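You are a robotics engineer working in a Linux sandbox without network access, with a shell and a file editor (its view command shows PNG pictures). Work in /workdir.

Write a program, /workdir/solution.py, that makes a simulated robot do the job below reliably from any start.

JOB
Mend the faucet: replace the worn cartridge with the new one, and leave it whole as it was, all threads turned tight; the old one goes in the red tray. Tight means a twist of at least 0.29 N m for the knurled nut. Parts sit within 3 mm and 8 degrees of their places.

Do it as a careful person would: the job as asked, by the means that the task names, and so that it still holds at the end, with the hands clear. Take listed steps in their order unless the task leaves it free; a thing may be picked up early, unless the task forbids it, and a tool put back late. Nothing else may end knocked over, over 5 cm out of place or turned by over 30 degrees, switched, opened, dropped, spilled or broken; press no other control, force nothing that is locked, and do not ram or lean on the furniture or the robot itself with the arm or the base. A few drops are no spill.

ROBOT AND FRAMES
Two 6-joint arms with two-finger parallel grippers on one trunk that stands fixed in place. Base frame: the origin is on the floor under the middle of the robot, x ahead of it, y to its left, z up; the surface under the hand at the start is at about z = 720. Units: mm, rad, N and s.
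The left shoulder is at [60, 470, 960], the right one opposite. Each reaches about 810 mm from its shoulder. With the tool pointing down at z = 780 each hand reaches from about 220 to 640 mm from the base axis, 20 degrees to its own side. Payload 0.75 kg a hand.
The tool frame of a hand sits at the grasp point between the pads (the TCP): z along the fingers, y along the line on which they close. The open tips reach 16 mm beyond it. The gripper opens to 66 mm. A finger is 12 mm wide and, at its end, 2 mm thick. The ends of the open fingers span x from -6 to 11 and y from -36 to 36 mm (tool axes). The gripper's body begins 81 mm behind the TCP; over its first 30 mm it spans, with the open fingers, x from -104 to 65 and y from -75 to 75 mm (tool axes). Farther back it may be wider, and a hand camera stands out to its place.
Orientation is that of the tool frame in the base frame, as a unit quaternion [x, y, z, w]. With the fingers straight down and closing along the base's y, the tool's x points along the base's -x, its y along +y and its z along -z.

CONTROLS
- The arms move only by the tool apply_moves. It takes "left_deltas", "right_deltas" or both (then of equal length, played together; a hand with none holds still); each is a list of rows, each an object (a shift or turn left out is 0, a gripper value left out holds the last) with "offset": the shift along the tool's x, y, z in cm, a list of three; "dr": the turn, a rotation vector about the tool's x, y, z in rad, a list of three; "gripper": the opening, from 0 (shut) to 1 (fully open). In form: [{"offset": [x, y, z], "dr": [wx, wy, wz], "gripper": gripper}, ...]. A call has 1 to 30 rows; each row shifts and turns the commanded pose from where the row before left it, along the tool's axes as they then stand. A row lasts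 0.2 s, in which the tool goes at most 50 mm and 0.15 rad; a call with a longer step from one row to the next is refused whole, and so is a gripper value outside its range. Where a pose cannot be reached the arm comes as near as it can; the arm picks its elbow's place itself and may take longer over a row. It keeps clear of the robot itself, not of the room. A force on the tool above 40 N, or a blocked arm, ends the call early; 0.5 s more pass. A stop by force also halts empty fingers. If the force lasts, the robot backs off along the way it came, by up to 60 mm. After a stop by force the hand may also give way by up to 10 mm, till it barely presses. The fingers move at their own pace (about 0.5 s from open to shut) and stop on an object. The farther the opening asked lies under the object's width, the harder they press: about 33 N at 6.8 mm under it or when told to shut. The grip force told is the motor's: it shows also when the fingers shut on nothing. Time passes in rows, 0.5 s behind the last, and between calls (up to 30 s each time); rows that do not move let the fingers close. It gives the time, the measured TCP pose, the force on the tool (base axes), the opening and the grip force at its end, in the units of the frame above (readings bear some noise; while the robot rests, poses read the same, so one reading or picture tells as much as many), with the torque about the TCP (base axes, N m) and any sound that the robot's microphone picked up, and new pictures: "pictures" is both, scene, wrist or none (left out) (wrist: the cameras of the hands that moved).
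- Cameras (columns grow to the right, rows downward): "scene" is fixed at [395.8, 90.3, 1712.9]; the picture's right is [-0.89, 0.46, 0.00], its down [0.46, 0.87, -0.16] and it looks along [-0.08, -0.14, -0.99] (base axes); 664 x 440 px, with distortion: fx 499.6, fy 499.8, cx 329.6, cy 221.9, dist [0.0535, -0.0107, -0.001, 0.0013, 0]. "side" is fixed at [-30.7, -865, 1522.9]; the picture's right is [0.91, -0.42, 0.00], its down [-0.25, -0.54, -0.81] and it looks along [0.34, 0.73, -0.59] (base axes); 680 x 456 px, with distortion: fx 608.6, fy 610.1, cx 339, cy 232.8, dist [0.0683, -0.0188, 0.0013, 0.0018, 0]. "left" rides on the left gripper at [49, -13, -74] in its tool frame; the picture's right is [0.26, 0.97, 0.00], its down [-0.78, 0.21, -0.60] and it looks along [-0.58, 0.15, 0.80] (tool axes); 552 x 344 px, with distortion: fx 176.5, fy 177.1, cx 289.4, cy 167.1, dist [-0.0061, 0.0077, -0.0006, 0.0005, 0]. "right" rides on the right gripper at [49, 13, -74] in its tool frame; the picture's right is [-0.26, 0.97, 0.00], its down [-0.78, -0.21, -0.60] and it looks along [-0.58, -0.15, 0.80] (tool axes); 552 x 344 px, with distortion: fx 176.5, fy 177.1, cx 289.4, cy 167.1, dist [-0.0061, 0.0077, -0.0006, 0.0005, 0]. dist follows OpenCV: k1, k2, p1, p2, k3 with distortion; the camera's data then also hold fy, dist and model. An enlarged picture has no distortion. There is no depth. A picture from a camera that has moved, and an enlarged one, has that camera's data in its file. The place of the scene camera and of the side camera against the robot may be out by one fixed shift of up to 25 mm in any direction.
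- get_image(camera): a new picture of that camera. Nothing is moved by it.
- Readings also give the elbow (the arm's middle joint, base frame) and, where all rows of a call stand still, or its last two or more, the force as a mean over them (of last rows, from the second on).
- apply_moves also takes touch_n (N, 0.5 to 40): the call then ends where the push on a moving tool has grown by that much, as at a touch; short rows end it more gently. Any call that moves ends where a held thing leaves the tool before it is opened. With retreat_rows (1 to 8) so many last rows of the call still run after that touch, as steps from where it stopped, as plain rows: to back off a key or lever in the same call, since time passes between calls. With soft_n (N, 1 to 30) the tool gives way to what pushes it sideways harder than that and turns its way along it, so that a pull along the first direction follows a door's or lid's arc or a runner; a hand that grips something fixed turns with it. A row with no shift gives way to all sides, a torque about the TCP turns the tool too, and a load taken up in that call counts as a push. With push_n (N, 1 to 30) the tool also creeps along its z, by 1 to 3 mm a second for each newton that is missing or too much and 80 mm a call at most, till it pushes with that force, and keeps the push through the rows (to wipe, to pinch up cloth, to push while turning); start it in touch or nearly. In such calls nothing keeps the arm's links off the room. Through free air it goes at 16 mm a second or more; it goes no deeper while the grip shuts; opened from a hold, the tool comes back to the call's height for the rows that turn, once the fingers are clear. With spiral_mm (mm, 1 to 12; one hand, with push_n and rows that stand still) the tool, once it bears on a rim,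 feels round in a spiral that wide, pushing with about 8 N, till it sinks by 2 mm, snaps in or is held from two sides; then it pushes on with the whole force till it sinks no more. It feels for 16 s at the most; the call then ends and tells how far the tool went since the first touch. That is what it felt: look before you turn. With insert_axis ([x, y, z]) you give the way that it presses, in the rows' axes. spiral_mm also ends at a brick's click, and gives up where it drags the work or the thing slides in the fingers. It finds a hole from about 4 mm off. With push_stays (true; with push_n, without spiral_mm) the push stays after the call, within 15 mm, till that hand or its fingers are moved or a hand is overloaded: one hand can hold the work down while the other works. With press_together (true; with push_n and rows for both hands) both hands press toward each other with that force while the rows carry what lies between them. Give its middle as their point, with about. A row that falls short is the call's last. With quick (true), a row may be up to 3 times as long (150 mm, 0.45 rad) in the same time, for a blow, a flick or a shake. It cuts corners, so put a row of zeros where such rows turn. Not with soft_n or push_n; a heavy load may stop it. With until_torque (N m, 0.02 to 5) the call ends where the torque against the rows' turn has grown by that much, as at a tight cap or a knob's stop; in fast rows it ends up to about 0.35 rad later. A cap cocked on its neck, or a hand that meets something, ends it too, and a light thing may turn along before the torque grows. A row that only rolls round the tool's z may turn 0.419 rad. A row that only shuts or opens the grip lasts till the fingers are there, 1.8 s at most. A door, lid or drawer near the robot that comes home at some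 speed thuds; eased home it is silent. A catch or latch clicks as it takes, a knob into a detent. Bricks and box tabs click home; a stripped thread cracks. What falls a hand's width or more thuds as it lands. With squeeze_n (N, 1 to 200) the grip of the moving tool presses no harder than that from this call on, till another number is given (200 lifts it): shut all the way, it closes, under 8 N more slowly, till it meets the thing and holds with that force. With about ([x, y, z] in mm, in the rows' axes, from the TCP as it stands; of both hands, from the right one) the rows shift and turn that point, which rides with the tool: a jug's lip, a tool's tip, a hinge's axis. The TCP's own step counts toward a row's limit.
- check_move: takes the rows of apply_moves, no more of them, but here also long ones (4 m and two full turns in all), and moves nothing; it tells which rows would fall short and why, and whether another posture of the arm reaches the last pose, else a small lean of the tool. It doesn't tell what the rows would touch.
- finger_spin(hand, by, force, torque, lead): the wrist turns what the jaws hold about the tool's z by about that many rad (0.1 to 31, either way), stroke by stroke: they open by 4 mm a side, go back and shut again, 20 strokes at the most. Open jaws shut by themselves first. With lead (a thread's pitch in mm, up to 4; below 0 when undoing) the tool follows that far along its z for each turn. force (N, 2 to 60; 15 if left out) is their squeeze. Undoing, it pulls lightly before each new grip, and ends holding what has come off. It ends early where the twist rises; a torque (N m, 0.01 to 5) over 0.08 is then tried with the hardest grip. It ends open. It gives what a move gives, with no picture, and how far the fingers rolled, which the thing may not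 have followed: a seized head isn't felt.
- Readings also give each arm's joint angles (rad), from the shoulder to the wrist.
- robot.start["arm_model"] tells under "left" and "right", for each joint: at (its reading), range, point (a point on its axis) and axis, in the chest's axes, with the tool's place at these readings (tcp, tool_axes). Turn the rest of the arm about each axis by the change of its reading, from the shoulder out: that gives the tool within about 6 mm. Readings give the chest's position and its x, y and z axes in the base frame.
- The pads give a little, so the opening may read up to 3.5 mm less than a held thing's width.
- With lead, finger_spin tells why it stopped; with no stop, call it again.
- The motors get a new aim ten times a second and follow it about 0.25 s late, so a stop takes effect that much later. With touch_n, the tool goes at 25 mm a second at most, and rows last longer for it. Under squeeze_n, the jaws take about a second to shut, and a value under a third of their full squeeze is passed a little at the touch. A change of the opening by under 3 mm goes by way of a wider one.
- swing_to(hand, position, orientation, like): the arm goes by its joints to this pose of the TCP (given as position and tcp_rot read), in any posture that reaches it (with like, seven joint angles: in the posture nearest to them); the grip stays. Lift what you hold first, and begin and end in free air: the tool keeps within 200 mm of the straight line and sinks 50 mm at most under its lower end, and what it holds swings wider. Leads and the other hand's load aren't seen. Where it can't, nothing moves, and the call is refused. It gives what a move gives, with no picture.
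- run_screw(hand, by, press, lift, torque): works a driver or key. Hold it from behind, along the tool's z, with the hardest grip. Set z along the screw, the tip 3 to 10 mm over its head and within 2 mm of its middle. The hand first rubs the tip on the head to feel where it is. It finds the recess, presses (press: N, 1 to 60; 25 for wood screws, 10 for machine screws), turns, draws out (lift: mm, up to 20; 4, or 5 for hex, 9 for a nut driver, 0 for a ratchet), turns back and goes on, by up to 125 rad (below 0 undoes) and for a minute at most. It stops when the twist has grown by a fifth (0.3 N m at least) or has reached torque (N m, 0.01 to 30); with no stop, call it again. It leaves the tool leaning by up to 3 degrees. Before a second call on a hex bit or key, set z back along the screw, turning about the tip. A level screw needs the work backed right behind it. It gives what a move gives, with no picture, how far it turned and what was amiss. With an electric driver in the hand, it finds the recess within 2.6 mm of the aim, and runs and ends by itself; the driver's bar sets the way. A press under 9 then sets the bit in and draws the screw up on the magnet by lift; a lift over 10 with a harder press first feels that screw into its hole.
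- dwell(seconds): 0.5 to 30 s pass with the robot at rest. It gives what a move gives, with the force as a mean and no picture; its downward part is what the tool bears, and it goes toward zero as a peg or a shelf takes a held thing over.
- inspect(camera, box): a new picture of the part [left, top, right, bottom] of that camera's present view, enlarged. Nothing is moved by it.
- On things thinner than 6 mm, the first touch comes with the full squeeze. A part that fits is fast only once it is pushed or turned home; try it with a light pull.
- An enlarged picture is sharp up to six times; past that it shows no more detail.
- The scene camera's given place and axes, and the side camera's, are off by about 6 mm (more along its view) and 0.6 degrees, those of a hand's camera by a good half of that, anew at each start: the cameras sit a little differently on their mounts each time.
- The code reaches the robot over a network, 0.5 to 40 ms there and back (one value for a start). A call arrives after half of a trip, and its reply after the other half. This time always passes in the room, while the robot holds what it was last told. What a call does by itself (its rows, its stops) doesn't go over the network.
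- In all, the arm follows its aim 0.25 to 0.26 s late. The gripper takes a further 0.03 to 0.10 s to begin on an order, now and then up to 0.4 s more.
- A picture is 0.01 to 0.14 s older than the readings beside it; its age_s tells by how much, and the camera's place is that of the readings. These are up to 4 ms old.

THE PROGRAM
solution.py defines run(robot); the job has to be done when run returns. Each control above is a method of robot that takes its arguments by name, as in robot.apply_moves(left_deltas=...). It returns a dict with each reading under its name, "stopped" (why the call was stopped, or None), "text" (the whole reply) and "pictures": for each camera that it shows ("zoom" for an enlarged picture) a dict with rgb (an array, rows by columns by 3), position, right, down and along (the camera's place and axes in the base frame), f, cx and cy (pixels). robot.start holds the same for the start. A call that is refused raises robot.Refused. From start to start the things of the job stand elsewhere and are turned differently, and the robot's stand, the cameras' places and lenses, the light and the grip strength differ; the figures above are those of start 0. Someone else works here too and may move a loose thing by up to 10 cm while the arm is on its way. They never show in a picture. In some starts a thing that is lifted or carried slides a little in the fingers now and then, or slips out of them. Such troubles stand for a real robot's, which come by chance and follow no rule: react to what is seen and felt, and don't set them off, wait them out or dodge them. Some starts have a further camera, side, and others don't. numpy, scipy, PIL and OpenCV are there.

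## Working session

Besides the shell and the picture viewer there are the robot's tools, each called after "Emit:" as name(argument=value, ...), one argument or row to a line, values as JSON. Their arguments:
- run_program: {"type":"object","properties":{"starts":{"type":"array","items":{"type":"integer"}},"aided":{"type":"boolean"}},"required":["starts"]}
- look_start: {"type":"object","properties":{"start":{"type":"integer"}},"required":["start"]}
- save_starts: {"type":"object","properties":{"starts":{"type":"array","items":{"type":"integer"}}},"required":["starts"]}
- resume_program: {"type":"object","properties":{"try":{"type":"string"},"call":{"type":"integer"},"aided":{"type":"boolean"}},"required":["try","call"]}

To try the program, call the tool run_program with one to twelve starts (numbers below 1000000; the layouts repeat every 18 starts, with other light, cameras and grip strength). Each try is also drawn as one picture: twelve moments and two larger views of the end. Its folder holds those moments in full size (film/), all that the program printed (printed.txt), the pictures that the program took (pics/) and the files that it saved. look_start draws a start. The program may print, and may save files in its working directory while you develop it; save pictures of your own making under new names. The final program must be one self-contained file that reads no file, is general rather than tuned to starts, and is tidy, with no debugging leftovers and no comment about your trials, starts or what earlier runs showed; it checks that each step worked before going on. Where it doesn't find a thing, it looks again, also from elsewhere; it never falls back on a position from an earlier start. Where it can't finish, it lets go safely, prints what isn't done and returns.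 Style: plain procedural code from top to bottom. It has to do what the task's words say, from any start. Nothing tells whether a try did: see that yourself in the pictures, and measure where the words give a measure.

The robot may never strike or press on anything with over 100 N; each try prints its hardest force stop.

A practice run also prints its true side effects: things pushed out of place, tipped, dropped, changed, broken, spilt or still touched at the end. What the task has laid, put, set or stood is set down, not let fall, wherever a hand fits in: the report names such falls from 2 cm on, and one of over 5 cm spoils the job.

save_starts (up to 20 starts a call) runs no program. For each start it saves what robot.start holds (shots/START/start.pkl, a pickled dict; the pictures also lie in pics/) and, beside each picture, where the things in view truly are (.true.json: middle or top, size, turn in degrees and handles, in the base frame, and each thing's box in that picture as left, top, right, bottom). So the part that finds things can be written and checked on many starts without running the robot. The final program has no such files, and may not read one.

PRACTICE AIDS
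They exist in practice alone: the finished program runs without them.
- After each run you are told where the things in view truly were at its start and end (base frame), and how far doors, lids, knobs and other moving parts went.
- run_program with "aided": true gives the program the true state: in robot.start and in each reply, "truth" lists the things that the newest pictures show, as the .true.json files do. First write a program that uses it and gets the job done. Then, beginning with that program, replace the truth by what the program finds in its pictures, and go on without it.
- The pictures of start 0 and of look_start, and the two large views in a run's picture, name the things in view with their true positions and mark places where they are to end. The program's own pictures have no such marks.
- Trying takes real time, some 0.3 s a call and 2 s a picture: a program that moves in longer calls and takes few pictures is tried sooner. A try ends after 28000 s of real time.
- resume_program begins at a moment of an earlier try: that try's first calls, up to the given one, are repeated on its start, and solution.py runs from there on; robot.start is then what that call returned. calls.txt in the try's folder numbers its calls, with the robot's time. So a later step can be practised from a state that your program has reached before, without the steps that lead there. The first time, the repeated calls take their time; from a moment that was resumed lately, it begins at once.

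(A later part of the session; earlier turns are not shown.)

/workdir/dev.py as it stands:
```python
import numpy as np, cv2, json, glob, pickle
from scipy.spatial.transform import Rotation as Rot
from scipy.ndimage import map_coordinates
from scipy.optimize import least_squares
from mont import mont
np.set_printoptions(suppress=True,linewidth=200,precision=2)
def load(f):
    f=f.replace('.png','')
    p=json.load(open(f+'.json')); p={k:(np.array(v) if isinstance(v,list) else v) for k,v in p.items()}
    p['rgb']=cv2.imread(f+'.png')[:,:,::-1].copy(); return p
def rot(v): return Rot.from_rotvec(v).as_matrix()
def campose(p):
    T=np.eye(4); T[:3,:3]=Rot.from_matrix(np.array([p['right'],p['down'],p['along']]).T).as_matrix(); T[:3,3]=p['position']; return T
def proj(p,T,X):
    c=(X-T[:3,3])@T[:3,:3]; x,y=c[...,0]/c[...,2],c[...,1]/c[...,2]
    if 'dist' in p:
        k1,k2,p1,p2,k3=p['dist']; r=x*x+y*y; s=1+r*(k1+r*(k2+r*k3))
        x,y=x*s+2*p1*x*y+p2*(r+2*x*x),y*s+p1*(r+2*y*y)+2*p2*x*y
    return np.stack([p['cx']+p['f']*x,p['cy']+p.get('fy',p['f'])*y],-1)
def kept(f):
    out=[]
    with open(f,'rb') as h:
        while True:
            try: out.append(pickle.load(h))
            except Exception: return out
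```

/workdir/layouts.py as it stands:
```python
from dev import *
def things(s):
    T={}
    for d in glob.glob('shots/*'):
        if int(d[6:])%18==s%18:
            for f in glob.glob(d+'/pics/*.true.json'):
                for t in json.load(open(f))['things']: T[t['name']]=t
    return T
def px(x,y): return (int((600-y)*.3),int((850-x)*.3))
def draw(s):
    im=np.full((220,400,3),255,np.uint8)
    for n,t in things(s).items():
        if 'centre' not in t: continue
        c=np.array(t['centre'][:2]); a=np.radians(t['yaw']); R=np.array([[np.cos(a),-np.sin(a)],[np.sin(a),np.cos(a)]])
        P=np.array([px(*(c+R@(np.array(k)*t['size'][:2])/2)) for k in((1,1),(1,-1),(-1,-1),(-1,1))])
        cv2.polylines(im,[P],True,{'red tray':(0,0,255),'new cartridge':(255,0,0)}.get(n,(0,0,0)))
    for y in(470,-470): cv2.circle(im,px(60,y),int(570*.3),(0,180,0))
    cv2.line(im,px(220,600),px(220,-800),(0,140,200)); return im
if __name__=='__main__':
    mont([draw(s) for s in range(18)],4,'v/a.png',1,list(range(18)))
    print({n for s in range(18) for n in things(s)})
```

```bash
cd /workdir && cat src/55_handling.py src/60_job.py src/dbg.py; cat ed.py build.py lg.sh
```

```text
# ------------------------------------------------------------------ handling parts

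def facing_out(arm, part, pose):
    """A round part may stand at any yaw: take the one that suits the arm."""
    if len(part.facings) > 1:
        return pose
    return pose @ upright((0, 0, 0), heading(arm, pose[:3, 3]) - yaw_of(pose))


def tool_for(arm, pose):
    """The tool's pose that brings the held part to a pose."""
    return facing_out(arm, arm.part, pose) @ inverse(arm.held)


def choose_hold(arm, part, goals):
    """The tool's pose in a part's frame that leaves the arm slack where the part is and where it is to go."""
    touch = (part.grip - 16.7 + part.top) / 2
    stands = [raised(facing_out(arm, part, level(pose)), 20) for pose in [part.pose] + goals]
    options = []
    for rank, facing in enumerate(part.facings):
        for lean in range(-16, 17):
            hold = downward(UP * touch, facing * DEG) @ frame(axes=turn([0, lean * DEG, 0])) @ frame((-2.5, 0, touch - part.grip))
            cost = abs(lean) + 25 * rank
            for tool in [stand @ hold for stand in stands]:
                cost += max(0, 22 - slack(arm, tool)) + 500 * (abs(wrap(heading(arm, carry(tool, arm.wrist)) - yaw_of(tool))) > 2.7)
            options.append((cost, len(options), hold))
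    return min(options)[2]


def grasp(arm, part, hold):
    """Lower the open fingers round a part, looking on the way, and shut them."""
    def goal(height):
        return eased(arm, raised(facing_out(arm, part, level(part.pose, part.grip)) @ hold, height), 4)

    def check(spans):
        view = look(arm)
        if part in bot.stack:
            see_on_faucet(view, part)
        elif not see(view, part, spans):
            raise Mishap(f'the {part.name} is no longer where it was')

    go(arm, goal(0), min(66, part.width + 22))
    travel(arm, goal(part.top - part.grip + 32), 16)
    check((8, 8, 6))
    settle(arm, goal(20), 2.5)
    creep(arm, goal(7), -2.0, 6.0)
    check((3, 3, 3))
    if creep(arm, goal(1.5), -2.0, 2.0) > 3:
        raise Mishap(f'the fingers do not get down round the {part.name}')
    settle(arm, goal(0), 0.8, 3.0)
    shut_on(arm, part)


def shut_on(arm, part):
    set_fingers(arm, 0)
    if abs(arm.width - part.width) > 2.5:
        raise Mishap(f'the fingers missed the {part.name}')
    arm.part, arm.held = part, inverse(tool_pose(arm)) @ part.pose
    if len(part.facings) == 1:
        arm.held = arm.held @ upright((0, 0, 0), yaw_of(tool_pose(arm)) - yaw_of(part.pose))


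def let_go(arm):
    part, arm.part = arm.part, None
    part.pose = tool_pose(arm) @ arm.held
    relax(arm)
    set_fingers(arm, arm.width + 16)


def lift(arm, height, force):
    """Draw the tool straight up; tell whether it got there."""
    return creep(arm, eased(arm, raised(tool_pose(arm), height), 4), force, 4.0) < 1


def pick_up(arm, part, to_faucet=False):
    note('== pick_up', arm.name, part.name, bot.reply['t'])  #DBG
    if part is bot.nut and part in bot.stack:
        undo_nut(arm)
    else:
        goals = [raised(bot.faucet.pose, part.rim)] if to_faucet or part in bot.stack else []
        grasp(arm, part, choose_hold(arm, part, goals))
    if part in bot.stack:
        draw_off(arm)
    rise(arm)
    see_held(look(arm))


def held_height(arm):
    """How far the held part's foot is above the faucet's."""
    return carry(inverse(bot.faucet.pose) @ tool_pose(arm), arm.held[:3, 3])[2]


def draw_off(arm):
    """Lift the held part off the faucet, till it is clear of the cartridge's stem."""
    part = arm.part
    for force in (7.0, 10.0, 14.0):
        if lift(arm, part.rim + 3 - held_height(arm), force):
            break
        wiggle(arm, 4.0, 2 * DEG)
    else:
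        raise Mishap(f'the {part.name} does not come off')
    if part is not bot.stack[0]:
        lift(arm, 146 - held_height(arm), 6.0)
    bot.stack.remove(part)


def room_for(part):
    """For each cell, how much room the fingers would have round the part if it stood there."""
    room = ndimage.distance_transform_edt(np.pad(bot.bare, 1))[1:-1, 1:-1] * CELL
    bulks = [(carry(bot.faucet.pose, (0, along, 0)), size - part.grip) for along, size in ((0, 125), (110, 70), (180, 70))]
    bulks += [(other.pose[:3, 3], 30) for other in bot.parts if other is not part and other.pose is not None]
    for place, size in bulks:
        room = np.minimum(room, length(CELLS - place[:2]) - size)
    if part is bot.handle:
        room = np.minimum(room, ndimage.shift(room, -60 / CELL * bot.faucet.pose[:2, 1], order=1) + 15)
    return room


def free_spot(arm, shared):
    """Carry the held part to a bare place, which both arms reach if it is shared and only this one if not."""
    own, other = [length(CELLS - each.shoulder[:2]) for each in sorted(bot.arms, key=lambda each: each is not arm)]
    allowed = (np.maximum(own, other) < 555) if shared else (own > 270) & (own < 510) & (other > 625)
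    for _ in range(6):
        room = room_for(arm.part)
        merit = np.minimum(room, 80) - 0.08 * (np.maximum(own, other) if shared else length(CELLS - bot.faucet.pose[:2, 3]))
        cell = np.unravel_index(np.where(allowed & (room > 42), merit, -1e9).argmax(), room.shape)
        note('   spot', CELLS[cell], room[cell]); keep('bare', bot.bare.copy(), room, CELLS[cell])  #DBG
        if not allowed[cell]:
            survey(arm)
            continue
        spot = upright((*CELLS[cell], TABLE), yaw_of(bot.faucet.pose))
        go(arm, tool_for(arm, spot))
        map_table(look(arm, WIDE_BOX))
        if room_for(arm.part)[cell] > max(40, min(room[cell], 80) - 12):
            return spot
    raise Mishap(f'there is no free place for the {arm.part.name}')


def survey(arm):
    for index in range(len(LOOKOUTS)):
        go(arm, lookout(arm, index))
        map_table(look(arm, WIDE_BOX))


def hover(arm, spot):
    """Bring the held part just above a spot."""
    go(arm, tool_for(arm, spot))
    see_held(look(arm))
    travel(arm, tool_for(arm, raised(spot, 25)), 16)


def put_down(arm, spot):
    """Lower the held part until it stands, and leave it there."""
    note('== put_down', arm.name, arm.part.name, bot.reply['t'], told(spot))  #DBG
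    part = arm.part
    see_held(look(arm))
    settle(arm, tool_for(arm, raised(spot, 20)), 4.0)
    if not 1 < creep(arm, tool_for(arm, raised(spot, -18)), -1.5) < 30:
        raise Mishap(f'the {part.name} found no level ground')
    let_go(arm)
    see(look(arm), part)
    lift(arm, part.top - part.grip + 20, 6.0)
    rise(arm)


def park(arm, shared=False):
    spot = free_spot(arm, shared)
    hover(arm, spot)
    put_down(arm, spot)


def fetch(arm, part, to_faucet):
    """Get a part into this hand; what lies out of its reach, the other hand passes on by way of the table."""
    find_part(part)
    if part not in bot.stack and length((part.pose[:3, 3] - arm.shoulder)[:2]) > 570 or part in bot.stack and arm is not nearest_arm(part.pose[:3, 3]):
        giver = nearest_arm(part.pose[:3, 3])
        if giver is not arm:
            pick_up(giver, part)
            park(giver, shared=True)
            sight_part(arm, part, part.pose[:3, 3], 15)
    pick_up(arm, part, to_faucet)


# ------------------------------------------------------------------------ the job

PITCH = 1.5
THREAD = 4.5
TIGHT = 0.5


def lower_onto_faucet(arm, depth):
    """Line the held part up by sight, then let it feel its way down till its foot is at this height."""
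    part = arm.part
    note('== lower', arm.name, part.name, bot.reply['t'])  #DBG

    def goal(height):
        return eased(arm, tool_for(arm, bot.faucet.pose @ frame(UP * height)), 4)

    def measure():
        view = look(arm)
        if not see_held(view):
            raise Mishap(f'the {part.name} is askew in the fingers')
        see_faucet(view)

    go(arm, goal(0))
    measure()
    clear = 152 if bot.stack else part.rim + 14
    travel(arm, goal(clear + 5), 12)
    settle(arm, goal(clear), 1.5)
    bot.stack.append(part)
    creep(arm, goal(part.rim + 10), -1.0, 5.0)
    for _ in range(4):
        measure()
        for height in (6, 3.5):
            creep(arm, goal(part.rim + height), -0.5, 1.5)
            settle(arm, goal(part.rim + height), 0.45, tries=4)
        creep(arm, goal(part.rim - 1), -0.3, 1.5)
        for size in (3, 5, 8, 0):
            creep(arm, raised(tool_pose(arm), depth - 1 - held_height(arm)), -1.0, 2.5)
            note('   feel', size, told(inverse(bot.faucet.pose) @ tool_pose(arm) @ arm.held))  #DBG
            if held_height(arm) < depth + 1.5:
                return
            if size:
                wiggle(arm, size, size * DEG)
        lift(arm, part.rim + 7 - held_height(arm), 7.0)
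    raise Mishap(f'the {part.name} did not go into its place')


def put_on(part):
    arm = nearest_arm(bot.faucet.pose[:3, 3])
    fetch(arm, part, True)
    lower_onto_faucet(arm, part.seat[2, 3] + THREAD * (part in (bot.nut, bot.dome)))
    creep(arm, raised(tool_pose(arm), -10), -7.0 if part in (bot.dome, bot.handle) else -2.0, 4.0)
    note('   pressed', told(inverse(bot.faucet.pose) @ tool_pose(arm) @ arm.held))  #DBG
    let_go(arm)
    see_on_faucet(look(arm), part)
    if part is not bot.nut:
        lift(arm, part.top - part.grip + 20, 6.0)


def roll_to(arm, angle, **options):
    """Roll the last joint to an angle, counted clockwise from the middle of its range."""
    return roll(arm, angle + arm.side * arm.aim[5], **options)


def nut_pose(arm, height=0.0):
    """The tool's pose, at its present yaw, that puts the last joint's axis on the nut's."""
    place = bot.nut.pose[:3, 3] + UP * (bot.nut.grip + height + arm.fix[2, 3])
    return downward(place, yaw_of(tool_pose(arm) @ inverse(arm.fix))) @ arm.fix


def regrip_nut(arm, angle):
    """Roll the open fingers to an angle, centre them on the nut and shut them; return the nut's turn from its seat."""
    roll_to(arm, angle)
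    height = see_on_faucet(look(arm), bot.nut)[2, 3]
    settle(arm, nut_pose(arm), 0.7, 4.0, 8)
    shut_on(arm, bot.nut)
    relax(arm)
    return (height - bot.nut.seat[2, 3]) / PITCH * 2 * np.pi


def undo_nut(arm):
    """Unscrew the nut, no farther than it takes, and end holding it."""
    limit = arm.roll_limit - 0.2
    travel(arm, eased(arm, nut_pose(arm, 45), 6), 16, 62)
    see_on_faucet(look(arm), bot.nut)
    settle(arm, eased(arm, nut_pose(arm, 35), 4), 2.5)
    creep(arm, nut_pose(arm, 4), -2.0, 6.0)
    for _ in range(8):
        left = THREAD / PITCH * 2 * np.pi - regrip_nut(arm, limit)
        if left > 2 * limit - 0.5:
            roll_to(arm, -limit)
        for angle in np.arange(limit - max(left, 0.0) - 0.5, -limit, -0.8):
            roll_to(arm, angle)
            if lift(arm, 6, 5.0):
                return
            relax(arm)
        let_go(arm)
    raise Mishap('the nut does not come off')


def twist(arm):
    return abs(bot.reply[arm.name + '_wrist_torque'][2])


def tighten_nut(arm):
    """Screw the nut down, the last bit in small steps, until it resists the wanted twist."""
    note('== tighten', bot.reply['t'])  #DBG
    limit = arm.roll_limit - 0.2
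    for _ in range(8):
        left = regrip_nut(arm, -limit)
        creep(arm, raised(tool_pose(arm), -5), -0.5)
        stopped = roll(arm, np.clip(left - 1.0, 0.1, 2 * limit - 0.3), step=0.2, until_torque=0.3)
        firm = 0
        while (stopped or left < 2 * limit) and firm < 2 and -arm.side * arm.aim[5] < limit:
            roll(arm, np.interp(twist(arm), [0.15, TIGHT], [8, 1]) * DEG)
            firm = firm + 1 if twist(arm) > TIGHT else 0
        let_go(arm)
        if firm == 2:
            see_on_faucet(look(arm), bot.nut)
            lift(arm, 28, 6.0)
            return
    raise Mishap('the nut does not get tight')


def take_off(part):
    arm = nearest_arm(bot.faucet.pose[:3, 3])
    if part is bot.nut:
        undo_nut(arm)
    else:
        fetch(arm, part, False)
    park(arm)


def over_tray(arm, spot):
    colours, shown = from_above(look(arm, WIDE_BOX), 4)
    near = shown & (length(CELLS - spot[:2, 3]) < 42)
    note('   over tray', near.sum(), red_coloured(colours[near], None).mean())  #DBG
    return near.sum() > 50 and red_coloured(colours[near], None).mean() > 0.9


def note_tray(place):
    arm = nearest_arm(place)
    go(arm, downward((*place[:2], CRUISE + 130), heading(arm, place)))
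    places = patches(look(arm, WIDE_BOX), red_coloured, 10, 130 * 160)
    bot.tray = upright(places[0] + UP * 4) if places else None
    note('   tray', place, places)  #DBG
    return bool(places)


def discard_worn():
    search('red tray', red_coloured, 10, 130 * 160, note_tray, bot.arms[::-1])
    arm = nearest_arm(bot.tray[:3, 3])
    fetch(arm, bot.worn, False)
    hover(arm, bot.tray)
    if not over_tray(arm, bot.tray):
        raise Mishap('the red tray is no longer where it was')
    put_down(arm, bot.tray)


def run(robot):
    keep('start', robot.start)  #DBG
    try:
        start_up(robot)
        search('faucet', plate_coloured, 12, 130 * 150, study_faucet)
        arm = nearest_arm(bot.faucet.pose[:3, 3])
        survey(arm)
        for part in (bot.handle, bot.dome, bot.nut, bot.ring):
            take_off(part)
        discard_worn()
        for part in (bot.new, bot.ring, bot.nut, bot.dome, bot.handle):
            put_on(part)
            if part is bot.nut:
                tighten_nut(arm)
        rest(arm)
        print('done')
    except Exception as trouble:
        note(traceback.format_exc())  #DBG
        print('not done:', trouble)
import pickle, time, json, sys, traceback, os  #DBG
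np.set_printoptions(suppress=True, linewidth=220, precision=2)  #DBG
LOG = open('log.txt', 'a', buffering=1) if 'runs' in os.getcwd() or 'workdir' not in os.getcwd() else sys.stdout  #DBG
def note(*a):  #DBG
    print(*[round(float(x), 2) if isinstance(x, (float, np.floating)) else '[' + ' '.join(f'{v:.1f}' if x.dtype.kind == 'f' else str(v) for v in x) + ']' if isinstance(x, np.ndarray) and x.ndim == 1 else x for x in a], file=LOG)  #DBG
def trace(arm, aims, opening, options, before):  #DBG
    r = bot.reply; h = arm.name  #DBG
    note('        .', r['t'], h[0], len(aims), tool_pose(arm)[:3, 3].round(1), 'dq', (arm.joints - before[0]) * 1e3, 'lag', ((arm.joints - arm.aim) * 1e3).round().astype(int), 'F', np.round(r[h + '_contact_force']).astype(int), r[h + '_wrist_torque'][2], 'w', r[h + '_width'], r[h + '_grip_force'], options or '', ('HEARD ' + str(r['heard'])) if r.get('heard') else '', ('STOP ' + r['stopped']) if r['stopped'] else '', {k: v for k, v in r.items() if not k.startswith(('left_', 'right_', 'chest')) and 'allow a turn' not in k and k not in ('t', 'text', 'pictures', 'truth', 'stopped', 'heard')} or '')  #DBG
    keep('moves', r['t'], h, len(aims), before, arm.joints, arm.aim, r[h + '_contact_force'] + r[h + '_wrist_torque'], getattr(bot, 'step', None), [f.name for f in traceback.extract_stack()[-7:-2]]); bot.step = None  #DBG
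def keep(name, *a):  #DBG
    if LOG is not sys.stdout:  #DBG
        with open(name + '.pkl', 'ab') as f: pickle.dump(a, f)  #DBG
def told(pose):  #DBG
    return np.r_[pose[:3, 3], pose[:2, 2] / DEG, yaw_of(pose) / DEG]  #DBG
def trace_view(view, reply):  #DBG
    bot.shots = view.number = getattr(bot, 'shots', 0) + 1; bot.truth = {t['name']: t for t in reply.get('truth') or []}  #DBG
    keep('views', view.number, cv2.imencode('.png', view.image.astype(np.uint8))[1], {k: v for k, v in vars(view).items() if k not in ('image', 'arm')}, view.arm.name, view.arm.width, bot.truth, [f.name for f in traceback.extract_stack()[-6:-2]])  #DBG
def trace_fit(name, view, found, *args):  #DBG
    t = [t for n, t in getattr(bot, 'truth', {}).items() if name in n and 'centre' in t and 'leaf' not in n and (name != 'faucet' or 'handle' not in n)]  #DBG
    note('    see', view.number, name, 'q', found.quality, told(found.pose), *(('TRUE', t[0]['centre'], t[0]['yaw'], t[0]['tilt'], t[0]['foot_top_z']) if t else ()))  #DBG
    keep('fits', view.number, name, found, args)  #DBG
import re,glob
def files(): return sorted(glob.glob('/workdir/src/*.py'))
def sub(a,b,n=1):
    hit=[f for f in files() if a in open(f).read()]; c=sum(open(f).read().count(a) for f in hit); assert c==n,(a,c)
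    for f in hit: t=open(f).read(); open(f,'w').write(t.replace(a,b))
def put(text,after=None):
    """replace top-level functions by name; new ones go behind the one before"""
    for body in re.split(r'(?m)^(?=def )',text.strip('\n'))[1:]:
        name=re.match(r'def (\w+)',body)[1]; body=body.rstrip('\n')+'\n\n\n'
        pat=lambda n:re.compile(r'(?ms)^def %s\(.*?(?=^\S|\Z)'%n)
        hit=[f for f in files() if pat(name).search(open(f).read())]
        if hit: t=open(hit[0]).read(); open(hit[0],'w').write(pat(name).sub(lambda m:body,t,1))
        else:
            f=[f for f in files() if pat(after).search(open(f).read())][0]; t=open(f).read(); open(f,'w').write(pat(after).sub(lambda m:m[0].rstrip('\n')+'\n\n\n'+body,t,1))
        after=name
def drop(*names):
    for n in names:
        p=re.compile(r'(?ms)^def %s\(.*?(?=^\S|\Z)'%n); f=[f for f in files() if p.search(open(f).read())][0]; t=open(f).read(); open(f,'w').write(p.sub('',t,1))
import glob,sys,re
fs=sorted(glob.glob('/workdir/src/[0-9]*.py'))
def source(debug=True):
    t=[open(f).read() for f in fs]
    if debug: t.insert(1,open('/workdir/src/dbg.py').read())
    t=''.join(t)
    if not debug: t=''.join(l for l in t.splitlines(True) if '#DBG' not in l)
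    return t
if __name__=='__main__':
    t=source('final' not in sys.argv)
    for a in sys.argv[1:]:
        if a.endswith('.py'): t+=open(a).read()
    open('/workdir/solution.py','w').write(t.rstrip('\n')+'\n'); compile(t,'s','exec')
#!/bin/bash
# lg.sh run start pattern n [nth]: compact log from the nth match on
awk -v p="$3" -v k="${5:-1}" '$0~p{c++} c>=k' runs/$1_start$2/log.txt | head -$4 | tr -s ' ' | sed -E 's/ dq \[[^]]*\]//; s/ step \[[^]]*\]//; s/-0\.0\b/0/g; s/ F \[[^]]*\]//; s/strain/s/; s/nudge/n/; s/\.0([] ,])/\1/g' | awk '/^ nudge/{n=$0;next} /^ \./{print $0 n; n=""; next} {print}' | cut -c1-190
```

View /workdir/start0/pics/000_scene.png

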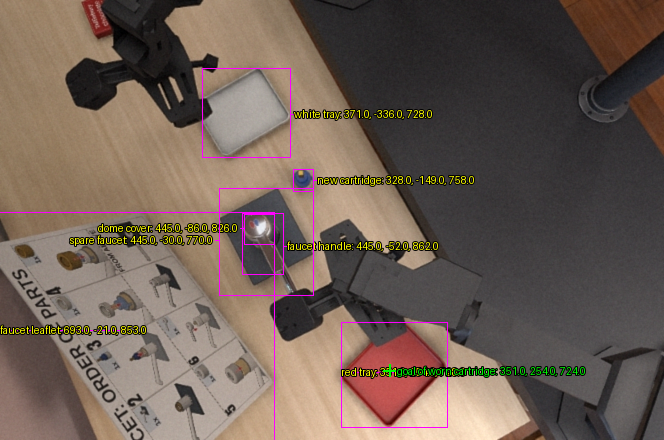

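```bash
cd /workdir; cat lab.py; cat d5.py; ls runs | tail -30
```

```text
from dev import *
import build
exec(compile(build.source(),'SRC','exec'))
open('/workdir/v/SRC.py','w').write(build.source())
def setup(s):
    st=s if isinstance(s,dict) else pickle.load(open(f'/workdir/shots/{s}/start.pkl','rb'))
    bot.reply=st; bot.sounds=""; bot.arms=[make_arm(n) for n in('left','right')]; take_readings(st)
    for a in bot.arms: a.mount=a.nominal=inverse(chain(a,a.joints)[0])@camera_pose(st['pictures'][a.name])
    return {a.name:a for a in bot.arms}
def viewof(p,a,w=66):
    a.joints=solve(a,camera_pose(p)@inverse(a.nominal)); a.width=w; tool=tool_pose(a)
    return SimpleNamespace(image=np.asarray(p['rgb'],np.float32),focal=p['f'],arm=a,joints=a.joints,centre=np.array([p['cx'],p['cy']]),tool=tool,pose=tool@a.mount,screens=[(fingers(w,1.2),tool)],maps=None)
def overlay(v,items,scale=2,gamma=.7,crop=False):
    im=cv2.resize((255*(v.image[:,:,::-1]/255)**gamma).astype(np.uint8),None,fx=scale,fy=scale,interpolation=cv2.INTER_CUBIC)
    A=[]
    for it in items:
        if isinstance(it,tuple): e=outline(v,it[0],it[1]); pose=it[1]; hits=np.zeros(len(e.points))-1
        elif it.quality==0: continue
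        else: e,pose,hits=it.edge,it.pose,it.hits
        U=(project(v,carry(pose,e.points))+.5)*scale-.5; A+=list(U)
        for u,h in zip(U,hits): cv2.circle(im,tuple((u*8).round().astype(int)),9,(255,255,0) if h<0 else (0,255,0) if h>.5 else (0,0,255),-1,cv2.LINE_AA,3)
    if crop and A:
        a=np.maximum(np.min(A,0)-20,0).astype(int); b=(np.max(A,0)+20).astype(int); im=im[a[1]:b[1],a[0]:b[0]]
    return im
def hulldist(v,shape,pose,owners,targets):
    out=np.zeros(len(owners))
    for i in np.unique(owners):
        px=project(v,carry(pose,shape[i].corners)).clip(-2000,2500); loop=cv2.convexHull(px.astype(np.float32),returnPoints=False)[:,0]
        a=px[loop]; d=np.roll(a,-1,0)-a; ok=length(d)>.02; n=unit(d)[:,::-1]*[1,-1]; k=owners==i
        out[k]=(targets[k]@n[ok].T-(a*n).sum(1)[ok]).max(1)
    return out
def calibrate(groups,P,sig,reaches,verbose=True):
    """groups: list of dict(x=6vec, doubt, obs=[(view, shapefn(P), base, screensfn or None)]); P dict"""
    K=list(sig); P0=dict(P); ex=lambda x:frame(x[:3],turn(x[3:]))
    for reach in reaches:
        H=np.diag([1/sig[k]**2 for k in K]); b=H@np.array([P0[k]-P[k] for k in K]); back=[]; cache={}
        def S(fn,k):
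            if (fn,k) not in cache: cache[fn,k]=fn({**P,k:P[k]+sig[k]*.01} if k else P)
            return cache[fn,k]
        for g in groups:
            Js=[];rs=[]; g['res']=[]
            for v,fn,base in g['obs']:
                sh=S(fn,None); pose=base@ex(g['x']); e=outline(v,sh,pose,g.get('screens',())); t,st=find_edges(v,e,pose,reach)
                r=hulldist(v,sh,pose,e.owners,t); w=np.sqrt(st/(1+(r/(.3*reach))**2))
                J=[(hulldist(v,sh,base@ex(g['x']+d),e.owners,t)-r)/d.sum() for d in np.diag([.01]*3+[1e-4]*3)]
                for k in K:
                    s2=S(fn,k); ch=np.isin(e.owners,[i for i in range(len(sh)) if not np.array_equal(sh[i].corners,s2[i].corners)]); c=np.zeros(len(r))
                    if ch.any(): c[ch]=(hulldist(v,s2,pose,e.owners[ch],t[ch])-r[ch])/(sig[k]*.01)
                    J.append(c)
                Js.append(np.array(J).T*w[:,None]); rs.append(r*w); hits=np.minimum(1,2*st)*np.exp(-.5*r**2)
                g['res'].append(SimpleNamespace(pose=pose,edge=e,hits=hits,quality=hits.mean(),miss=r,strength=st))
            J=np.concatenate(Js); r=np.concatenate(rs); A=J[:,:6];B=J[:,6:]; W=np.diag(1/np.array(g['doubt'],float)**2)
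            Ai=np.linalg.inv(A.T@A+W); C=A.T@B; ga=-A.T@r-W@g['x']
            H+=B.T@B-C.T@Ai@C; b+=-B.T@r-C.T@Ai@ga; back.append((Ai,C,ga))
        d=np.linalg.solve(H,b)
        for g,(Ai,C,ga) in zip(groups,back): g['x']=g['x']+Ai@(ga-C@d)
        for k,x in zip(K,d): P[k]+=x
        if verbose: print(reach,round(np.mean([r.quality for g in groups for r in g['res']]),3),end=' | ',flush=True)
    sd=np.sqrt(np.diag(np.linalg.inv(H))); print('\n',', '.join(f'{k}={P[k]:.2f}({s:.2f})' for k,s in zip(K,sd))); return P

def views(d):
    A=setup(kept(d+'/start.pkl')[0][0]); make_things(); V={}
    for n,png,f,h,w,truth,stack in kept(d+'/views.pkl'):
        V[n]=(png,f,h,w,truth,stack)
    def get(n):
        png,f,h,w,truth,stack=V[n]; A[h].width=w
        return SimpleNamespace(image=cv2.imdecode(png,1).astype(np.float32),arm=A[h],truth=truth,stack=stack,**f)
    return V,get
from lab import *
from layouts import things
def inside(t,m):
    a=np.radians(t['yaw']); u=(CELLS-t['centre'][:2])@np.array([[np.cos(a),-np.sin(a)],[np.sin(a),np.cos(a)]]); return (np.abs(u)<np.array(t['size'][:2])/2+m).all(-1)
for s in (1,3,5,8,9,11,16,17):
    V,get=views(f'runs/023_start{s}'); T={}
    for n in V: T.update({k:t for k,t in V[n][4].items() if k not in T})
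    for kind in ('survey','free_spot'):
        R=[];L=[]
        for n in [n for n in V if V[n][5][-1]==kind]:
            v=get(n); c,sh=from_above(v,0); free=sh&(CELLS[...,0]>250)&(CELLS[...,0]<600)&(np.abs(CELLS[...,1])<(430 if s==16 else 600))
            if kind!='survey': free&=((CELLS-v.tool[:2,3])@v.tool[:2,0]>-15)
            for t in list(T.values())+list(v.truth.values()):
                if 'centre' in t: free&=~inside(t,60)
            if free.sum()<100: continue
            logs=np.log(c); slope=np.hypot(*np.gradient(logs,axis=(0,1))).max(-1); ch=logs-np.median(logs[free],0)
            R.append([np.percentile(x[free],99.5) for x in (slope,np.ptp(ch,axis=-1),ch[...,2]-ch[...,0],np.abs(ch.mean(-1)))])
            lf=sh&inside(T['faucet leaflet'],-15)
            if lf.sum()>300 and kind=='survey': L.append(np.median((ch[...,2]-ch[...,0])[lf]))
        if R: print(s,kind,(np.max(R,0)*100).round(),np.array(L),end=' | ')
    print()
017_start1
017_start11
017_start12
017_start16
017_start2
017_start3
017_start4
017_start8
018_start4
018_start5
019_start4
019_start5
019_start6
020_start0
020_start11
020_start12
020_start16
020_start2
020_start8
021_start11
021_start4
022_start16
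023_start1
023_start11
023_start16
023_start17
023_start3
023_start5
023_start8
023_start9
```

```bash
cd /workdir && sed -i "s/a=np.radians(t\['yaw'\])/a=np.radians(t.get('yaw',0))/; s/if 'centre' in t: free/if 'centre' in t and 'size' in t: free/" d5.py && python3 d5.py 2>&1 | tail -20; cat layouts.py; cat dev.py; cat mont.py
```

```text
1 survey [ 4. 13. 13. 12.] [0.22 0.23 0.22] | 1 free_spot [ 3.  7.  5. 16.] [] | 
3 survey [ 5. 16. 16. 28.] [0.26 0.27 0.26 0.26] | 3 free_spot [ 6.  8.  8. 21.] [] | 
5 survey [14. 14. 14. 22.] [0.23 0.22 0.2 ] | 
8 survey [ 4. 13.  9. 34.] [0.19 0.18 0.19 0.16] | 8 free_spot [ 5.  8.  6. 16.] [] | 
9 survey [ 5. 11. 11. 18.] [0.24 0.22 0.23 0.22] | 9 free_spot [ 4. 12.  3. 28.] [] | 
11 survey [ 3. 14. 14.  9.] [0.1  0.04] | 11 free_spot [ 4. 14. 14.  6.] [] | 
16 survey [ 4. 11.  8. 19.] [0.14 0.14 0.14] | 16 free_spot [2. 3. 2. 6.] [] | 
17 survey [13. 20. 20. 23.] [0.21 0.18 0.18 0.18] | 17 free_spot [3. 7. 7. 4.] [] | 
from dev import *
def things(s):
    T={}
    for d in glob.glob('shots/*'):
        if int(d[6:])%18==s%18:
            for f in glob.glob(d+'/pics/*.true.json'):
                for t in json.load(open(f))['things']: T[t['name']]=t
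    return T
def px(x,y): return (int((600-y)*.3),int((850-x)*.3))
def draw(s):
    im=np.full((220,400,3),255,np.uint8)
    for n,t in things(s).items():
        if 'centre' not in t: continue
        c=np.array(t['centre'][:2]); a=np.radians(t['yaw']); R=np.array([[np.cos(a),-np.sin(a)],[np.sin(a),np.cos(a)]])
        P=np.array([px(*(c+R@(np.array(k)*t['size'][:2])/2)) for k in((1,1),(1,-1),(-1,-1),(-1,1))])
        cv2.polylines(im,[P],True,{'red tray':(0,0,255),'new cartridge':(255,0,0)}.get(n,(0,0,0)))
    for y in(470,-470): cv2.circle(im,px(60,y),int(570*.3),(0,180,0))
    cv2.line(im,px(220,600),px(220,-800),(0,140,200)); return im
if __name__=='__main__':
    mont([draw(s) for s in range(18)],4,'v/a.png',1,list(range(18)))
    print({n for s in range(18) for n in things(s)})
import numpy as np, cv2, json, glob, pickle
from scipy.spatial.transform import Rotation as Rot
from scipy.ndimage import map_coordinates
from scipy.optimize import least_squares
from mont import mont
np.set_printoptions(suppress=True,linewidth=200,precision=2)
def load(f):
    f=f.replace('.png','')
    p=json.load(open(f+'.json')); p={k:(np.array(v) if isinstance(v,list) else v) for k,v in p.items()}
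    p['rgb']=cv2.imread(f+'.png')[:,:,::-1].copy(); return p
def rot(v): return Rot.from_rotvec(v).as_matrix()
def campose(p):
    T=np.eye(4); T[:3,:3]=Rot.from_matrix(np.array([p['right'],p['down'],p['along']]).T).as_matrix(); T[:3,3]=p['position']; return T
def proj(p,T,X):
    c=(X-T[:3,3])@T[:3,:3]; x,y=c[...,0]/c[...,2],c[...,1]/c[...,2]
    if 'dist' in p:
        k1,k2,p1,p2,k3=p['dist']; r=x*x+y*y; s=1+r*(k1+r*(k2+r*k3))
        x,y=x*s+2*p1*x*y+p2*(r+2*x*x),y*s+p1*(r+2*y*y)+2*p2*x*y
    return np.stack([p['cx']+p['f']*x,p['cy']+p.get('fy',p['f'])*y],-1)
def kept(f):
    out=[]
    with open(f,'rb') as h:
        while True:
            try: out.append(pickle.load(h))
            except Exception: return out
import cv2,numpy as np,sys
def mont(ims,cols,out,scale=1,labels=None):
    ims=[cv2.imread(i) if isinstance(i,str) else i for i in ims]
    ims=[cv2.resize(i,None,fx=scale,fy=scale,interpolation=cv2.INTER_AREA if scale<1 else cv2.INTER_CUBIC) if scale!=1 else i.copy() for i in ims]
    h=max(i.shape[0] for i in ims); w=max(i.shape[1] for i in ims)
    rows=(len(ims)+cols-1)//cols
    M=np.zeros((rows*h,cols*w,3),np.uint8)
    for k,i in enumerate(ims):
        if labels: cv2.putText(i,str(labels[k]),(4,16),0,0.55,(0,255,0),2)
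        M[k//cols*h:k//cols*h+i.shape[0],k%cols*w:k%cols*w+i.shape[1]]=i
    cv2.imwrite(out,M)
if __name__=='__main__':
    fs=sys.argv[4:]
    mont(fs,int(sys.argv[2]),sys.argv[1],float(sys.argv[3]),[f.split('/')[-1][:-4] for f in fs])
```

```bash
cd /workdir && python3 layouts.py
```

```text
{'new cartridge', 'faucet handle', 'dome cover', 'faucet leaflet', 'spare faucet', 'white tray', 'scrap', 'red tray'}
```

View /workdir/v/a.png

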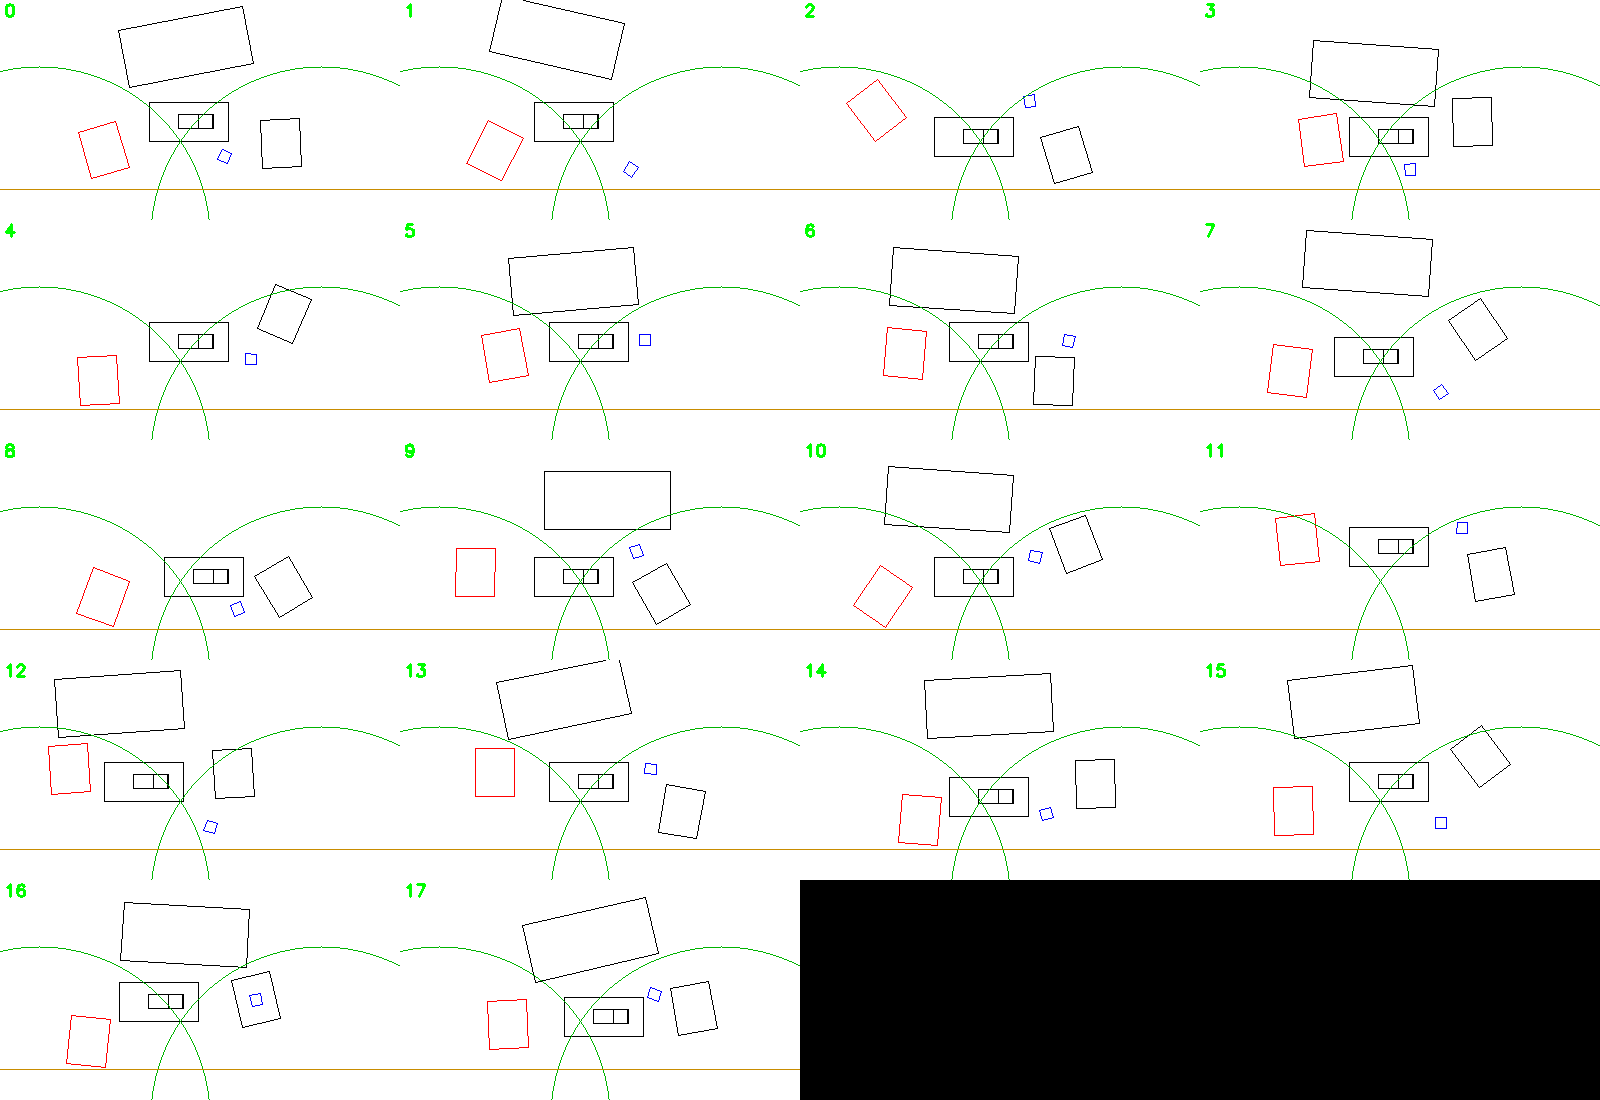

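```bash
cd /workdir && awk '/== lower/{c++} c>=1' runs/023_start11/log.txt | head -70 | tr -s ' ' | sed -E 's/-0\.0\b/0/g; s/ F \[[^]]*\]//' | cut -c1-170
```

```text
== lower right new cartridge 627.9
 . 634.8 r 30 [495.2 -96.2 925.2] dq [319.4 183.9 -353.5 41.8 105.9 3284.7] lag [-3 0 24 -1 -5 -4] 0.03 w 8.1 32.4 {'stops so far': '1, the hardest at 40 N'}
 . 636.1 r 4 [491.6 -83.6 925.2] dq [19.1 32.8 -61.4 3.0 24.7 230.0] lag [-3 2 21 -1 -4 -1] 0.03 w 8.1 33.0 {'stops so far': '1, the hardest at 40 N'}
 travel [-0.2 -3.3 -3.2 -0.6 0.4 0]
 set_aim 636.8 [-2 2 21 -1 -4 -1] 
 held 86 new cartridge q 0.85 [0.1 0.0 -0.4 -0.2 0.2 0.3]
 see 86 new cartridge q 0.85 [492.5 -78.1 855.7 -4.2 -4.3 -1.7] TRUE [492.0, -82.0, 895.0] -93.0 6 [854.0, 935.0]
 see 86 faucet q 0.89 [487.5 -87.5 719.7 0 0 -1.8] TRUE [494.0, -34.0, 770.0] -93.0 0 [720.0, 820.0]
 . 639.0 r 7 [492.6 -88.0 944.0] dq [-4.1 102.0 -259.2 -9.0 218.9 1.3] lag [1 5 17 1 -6 0] 0.04 w 8.1 32.7 {'stops so far': '1, the hardest at 40 N'}
 travel [-0.8 0.5 2.6 0.2 0 0.1]
 settled [-1.2 0.3 -2.4 -0.2 0.3 0.1] 0
 nudge [-3.0 -1.3 -43.9 -1.5 1.8 0.1] rise -5.0 step [1.1 17.2 -16.6 0.2 15.9 0.2] strain 0.0
 . 640.1 r 3 [491.9 -88.9 938.9] dq [-0.3 20.8 -23.3 -0.1 20.7 0.0] lag [0 9 10 1 -2 0] 0.0 w 8.1 33.2 {'stops so far': '1, the hardest at 40 N'}
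 nudge [-1.4 0.4 -38.9 -0.8 1.1 0.1] rise -5.0 step [1.3 17.2 -16.5 0.3 9.2 0.4] strain 0.0
 . 641.2 r 3 [492.5 -88.3 933.3] dq [0.2 23.0 -26.1 0.1 11.8 0.0] lag [-2 15 0 1 1 -1] 0.02 w 8.1 33.1 {'stops so far': '1, the hardest at 40 N'}
 nudge [-1.4 0.2 -33.3 -0.5 0.7 0.1] rise -5.0 step [1.4 6.9 3.5 0.0 -2.8 0.4] strain 0.0
 . 642.5 r 4 [491.4 -88.6 921.1] dq [0.5 12.5 17.4 1.2 -9.8 2.0] lag [-2 7 14 2 -6 1] 0.05 w 8.1 33.1 {'stops so far': '1, the hardest at 40 N'}
 nudge [0.8 1.4 -21.1 0.2 -0.2 0.2] rise -5.0 step [0.6 6.9 3.4 0.0 -9.5 -1.6] strain 0.0
 . 643.6 r 3 [491.9 -87.9 912.4] dq [0.3 11.9 5.7 0.1 -11.4 0.0] lag [-3 12 17 2 -8 2] 0.09 w 8.1 33.1 {'stops so far': '1, the hardest at 40 N'}
 nudge [0.6 0.9 -12.5 0.5 -0.5 0.2] rise -5.0 step [0.3 -3.4 23.4 0.0 -21.0 -2.1] strain 0.0
 . 645.0 r 4 [491.9 -87.0 904.6] dq [1.4 11.1 4.8 -0.8 -9.6 -4.0] lag [-2 15 -2 1 3 0] 0.02 w 8.1 33.2 {'stops so far': '1, the hardest at 40 N'}
 nudge [0.9 0.4 -4.7 0.7 -0.7 -0.1] rise -5.0 step [-0.4 -3.4 23.4 0.1 -21.0 0.8] strain 0.0
 . 646.3 r 4 [491.4 -87.4 892.7] dq [0.1 17.9 5.1 0.0 -6.7 0.0] lag [-1 22 -20 1 18 0] 0.02 w 8.1 32.5 {'stops so far': '1, the hardest at 40 N'}
 crept [2.2 1.5 7.1 1.3 -1.4 -0.1] strain 0.0
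 held 87 new cartridge q 0.86 [0.5 0.2 -1.2 -0.1 -0.2 0.0]
 see 87 new cartridge q 0.86 [485.1 -88.5 824.2 1.2 1.3 -1.6] TRUE [489.0, -89.0, 863.0] -93.0 2 [824.0, 901.0]
 see 87 faucet q 0.92 [487.3 -87.2 719.8 0.0 0.0 -1.8] TRUE [494.0, -34.0, 770.0] -93.0 0 [720.0, 820.0]
 crept [2.2 1.3 1.9 1.2 -1.2 -0.2] strain 0.0
 nudge [2.2 1.3 1.9 1.2 -1.2 -0.2] rise 0.0 step [-0.7 -10.4 19.9 0.2 -19.0 1.1] strain 0.0
 . 647.3 r 1 [492.1 -87.3 887.3] dq [-0.3 -8.5 34.7 -1.8 -28.7 0.1] lag [0 30 -18 -1 14 -1] 0.0 w 8.1 33.0 {'stops so far': '1, the hardest at 40 N'}
 nudge [1.4 1.4 7.4 1.2 -1.0 -0.1] rise 0.0 step [-0.1 -10.4 19.9 0.5 -17.9 1.0] strain 0.0
 . 648.0 r 1 [492.2 -87.2 887.3] dq [0 -6.3 12.3 0 -9.1 0.0] lag [0 34 -25 -2 23 -2] 0.07 w 8.1 32.6 {'stops so far': '1, the hardest at 40 N'}
 nudge [1.2 1.2 7.4 1.1 -0.9 -0.1] rise 0.0 step [-0.1 -10.4 20.0 0.6 -17.2 0.8] strain 0.0
 . 648.7 r 1 [492.5 -87.3 886.9] dq [-1.2 -20.3 40.9 1.9 -30.3 0.0] lag [-1 25 -5 0 10 -3] 0.08 w 8.1 33.2 {'stops so far': '1, the hardest at 40 N'}
 nudge [0.4 0.7 7.8 0.6 -0.6 0] rise 0.0 step [0.2 -7.0 13.5 0.4 -11.1 0.0] strain 0.0
 . 649.4 r 1 [492.4 -87.3 887.0] dq [0 -4.2 8.0 0.0 -5.5 0.0] lag [-2 27 -10 -1 15 -3] 0.08 w 8.1 32.5 {'stops so far': '1, the hardest at 40 N'}
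 settled [0.4 0.7 7.8 0.6 -0.5 0] 3
 crept [0.4 0.7 5.3 0.6 -0.5 0] strain 0.0
 nudge [0.4 0.7 5.3 0.6 -0.5 0] rise 0.0 step [0.2 -4.7 9.0 0.3 -8.0 0.1] strain 0.0
 . 650.2 r 1 [493.1 -87.1 886.9] dq [-0.5 -12.1 23.6 -0.2 -20.8 0.0] lag [-2 20 5 -1 3 -3] 0.05 w 8.1 33.1 {'stops so far': '1, the hardest at 40 N'}
 nudge [-0.8 0.1 5.4 0.2 -0.1 0.1] rise 0.0 step [0.7 0.0 0.0 0.0 1.4 0.1] strain 0.0
 . 651.0 r 1 [493.2 -87.2 886.9] dq [-0.1 -0.3 0.5 0 -0.5 0.0] lag [-3 20 5 -1 1 -4] 0.05 w 8.1 32.8 {'stops so far': '1, the hardest at 40 N'}
 nudge [-0.8 0.1 5.4 0.2 -0.1 0.1] rise 0.0 step [0.8 0.0 0.0 0.0 1.5 0.1] strain 0.0
 . 651.7 r 1 [493.0 -87.3 887.0] dq [0.1 -8.3 15.9 0.0 -10.9 0.0] lag [-4 11 21 -1 -12 -4] 0.07 w 8.1 33.3 {'stops so far': '1, the hardest at 40 N'}
 nudge [-0.8 0.1 5.3 0.1 0.1 0.1] rise 0.0 step [0.7 0.0 0.0 0.0 1.5 -0.1] strain 0.0
 . 652.4 r 1 [492.0 -87.8 887.3] dq [0.4 -0.9 0.6 0.1 5.1 2.0] lag [-4 10 22 -1 -8 -2] -0.01 w 8.1 33.3 {'stops so far': '1, the hardest at 40 N'}
 settled [0.4 0.8 4.9 0.3 -0.1 0.2] 3
 crept [0.4 0.8 0.4 0.3 -0.1 0.2] strain 0.0
 nudge [0.0 0.0 -34.0 0.0 0.0 0.0] rise -2.5 step [0 3.4 1.7 0.0 -3.5 -0.1] strain 0.0
 . 653.3 r 2 [492.4 -87.5 887.0] dq [-0.1 0.2 0.9 0.0 -3.2 2.0] lag [-4 -2 21 -1 -8 1] 0.06 w 8.1 33.1 {'stops so far': '1, the hardest at 40 N'}
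 nudge [-0.5 -0.4 -33.6 -0.1 0.1 0.1] rise -2.5 step [0.0 3.5 1.7 0.0 -1.9 -1.5] strain 0.0
 . 654.3 r 2 [492.6 -87.1 887.1] dq [0.4 5.4 -10.9 -0.2 6.2 -4.0] lag [-4 0 8 -1 0 -2] -0.04 w 8.1 32.9 {'stops so far': '1, the hardest at 40 N'}
 nudge [-0.6 -0.8 -33.7 0 0.1 -0.1] rise -2.5 step [-0.2 3.5 1.7 0.0 -0.9 1.5] strain 0.0
 . 655.2 r 2 [492.6 -86.9 887.0] dq [0.1 1.2 -2.1 0.0 1.1 -1.0] lag [-3 -3 4 -1 2 -4] 0.03 w 8.1 33.1 {'stops so far': '1, the hardest at 40 N'}
 nudge [-0.7 -0.9 -33.7 0 0.1 -0.2] rise -2.5 step [-0.3 3.5 1.7 0.0 -0.7 2.2] strain 0.0
 . 656.1 r 2 [492.9 -86.8 886.9] dq [-0.2 2.8 -5.0 -0.1 2.1 0.0] lag [-3 -3 -2 -1 5 -7] 0.09 w 8.1 32.7 {'stops so far': '1, the hardest at 40 N'}
 nudge [-1.0 -1.0 -33.5 -0.1 0.1 -0.2] rise -2.5 step [-0.2 3.5 1.7 0.0 0.1 2.3] strain 0.0
 . 657.0 r 2 [494.6 -87.4 886.3] dq [-2.1 1.9 -1.8 -1.7 -3.7 3.0] lag [-5 -5 -6 -3 1 -6] 0.01 w 8.1 33.3 {'stops so far': '1, the hardest at 40 N'}
 nudge [-3.0 -0.5 -32.9 -0.1 0.3 0.1] rise -2.5 step [1.9 3.5 1.8 0.0 3.2 0.7] strain 0.0
 . 657.9 r 2 [494.7 -87.4 886.2] dq [-0.1 -0.7 1.8 0 -1.8 2.0] lag [-7 -9 -6 -3 -4 -5] 0.08 w 8.1 32.9 {'stops so far': '1, the hardest at 40 N'}
 nudge [-3.1 -0.6 -32.8 -0.1 0.3 0.2] rise -2.5 step [2.0 3.5 1.8 0.0 3.5 -0.7] strain -0.77
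 . 658.8 r 2 [494.6 -87.5 886.2] dq [0 -1.6 3.0 0 -1.3 5.0] lag [-9 -14 -5 -3 -8 1] 0.0 w 8.1 32.7 {'stops so far': '1, the hardest at 40 N'}
 crept [-3.0 -0.4 -32.8 -0.1 0.3 0.5] strain -1.73
 feel 3 [2.6 -0.2 97.8 -0.2 0.2 -0.7]
 . 665.4 r 30 [494.0 -87.8 886.1] dq [1.7 2.7 -4.8 -4.1 6.8 7.0] lag [-7 -11 -10 -7 -2 8] -0.09 w 8.1 32.8 {'stops so far': '1, the hardest at 40 N'}
 crept [0.0 0.0 -32.7 0.0 0.0 0.0] strain -1.22
 feel 5 [1.9 -1.0 97.7 -0.1 0.5 -1.0]
 . 671.3 r 30 [490.1 -87.3 864.0] dq [2.6 29.9 16.1 6.8 -15.8 33.0] lag [-5 18 7 0 -17 41] -0.03 w 8.1 32.6 STOP stopped in row 27 (right hand): the force on the tool pas
 set_aim 672.0 [0 24 8 0 -2 0] 
 nudge [0.0 0.0 -10.7 0.0 0.0 0.0] rise -2.5 step [0 3.4 1.7 0.0 -3.8 -0.1] strain 0.0
```

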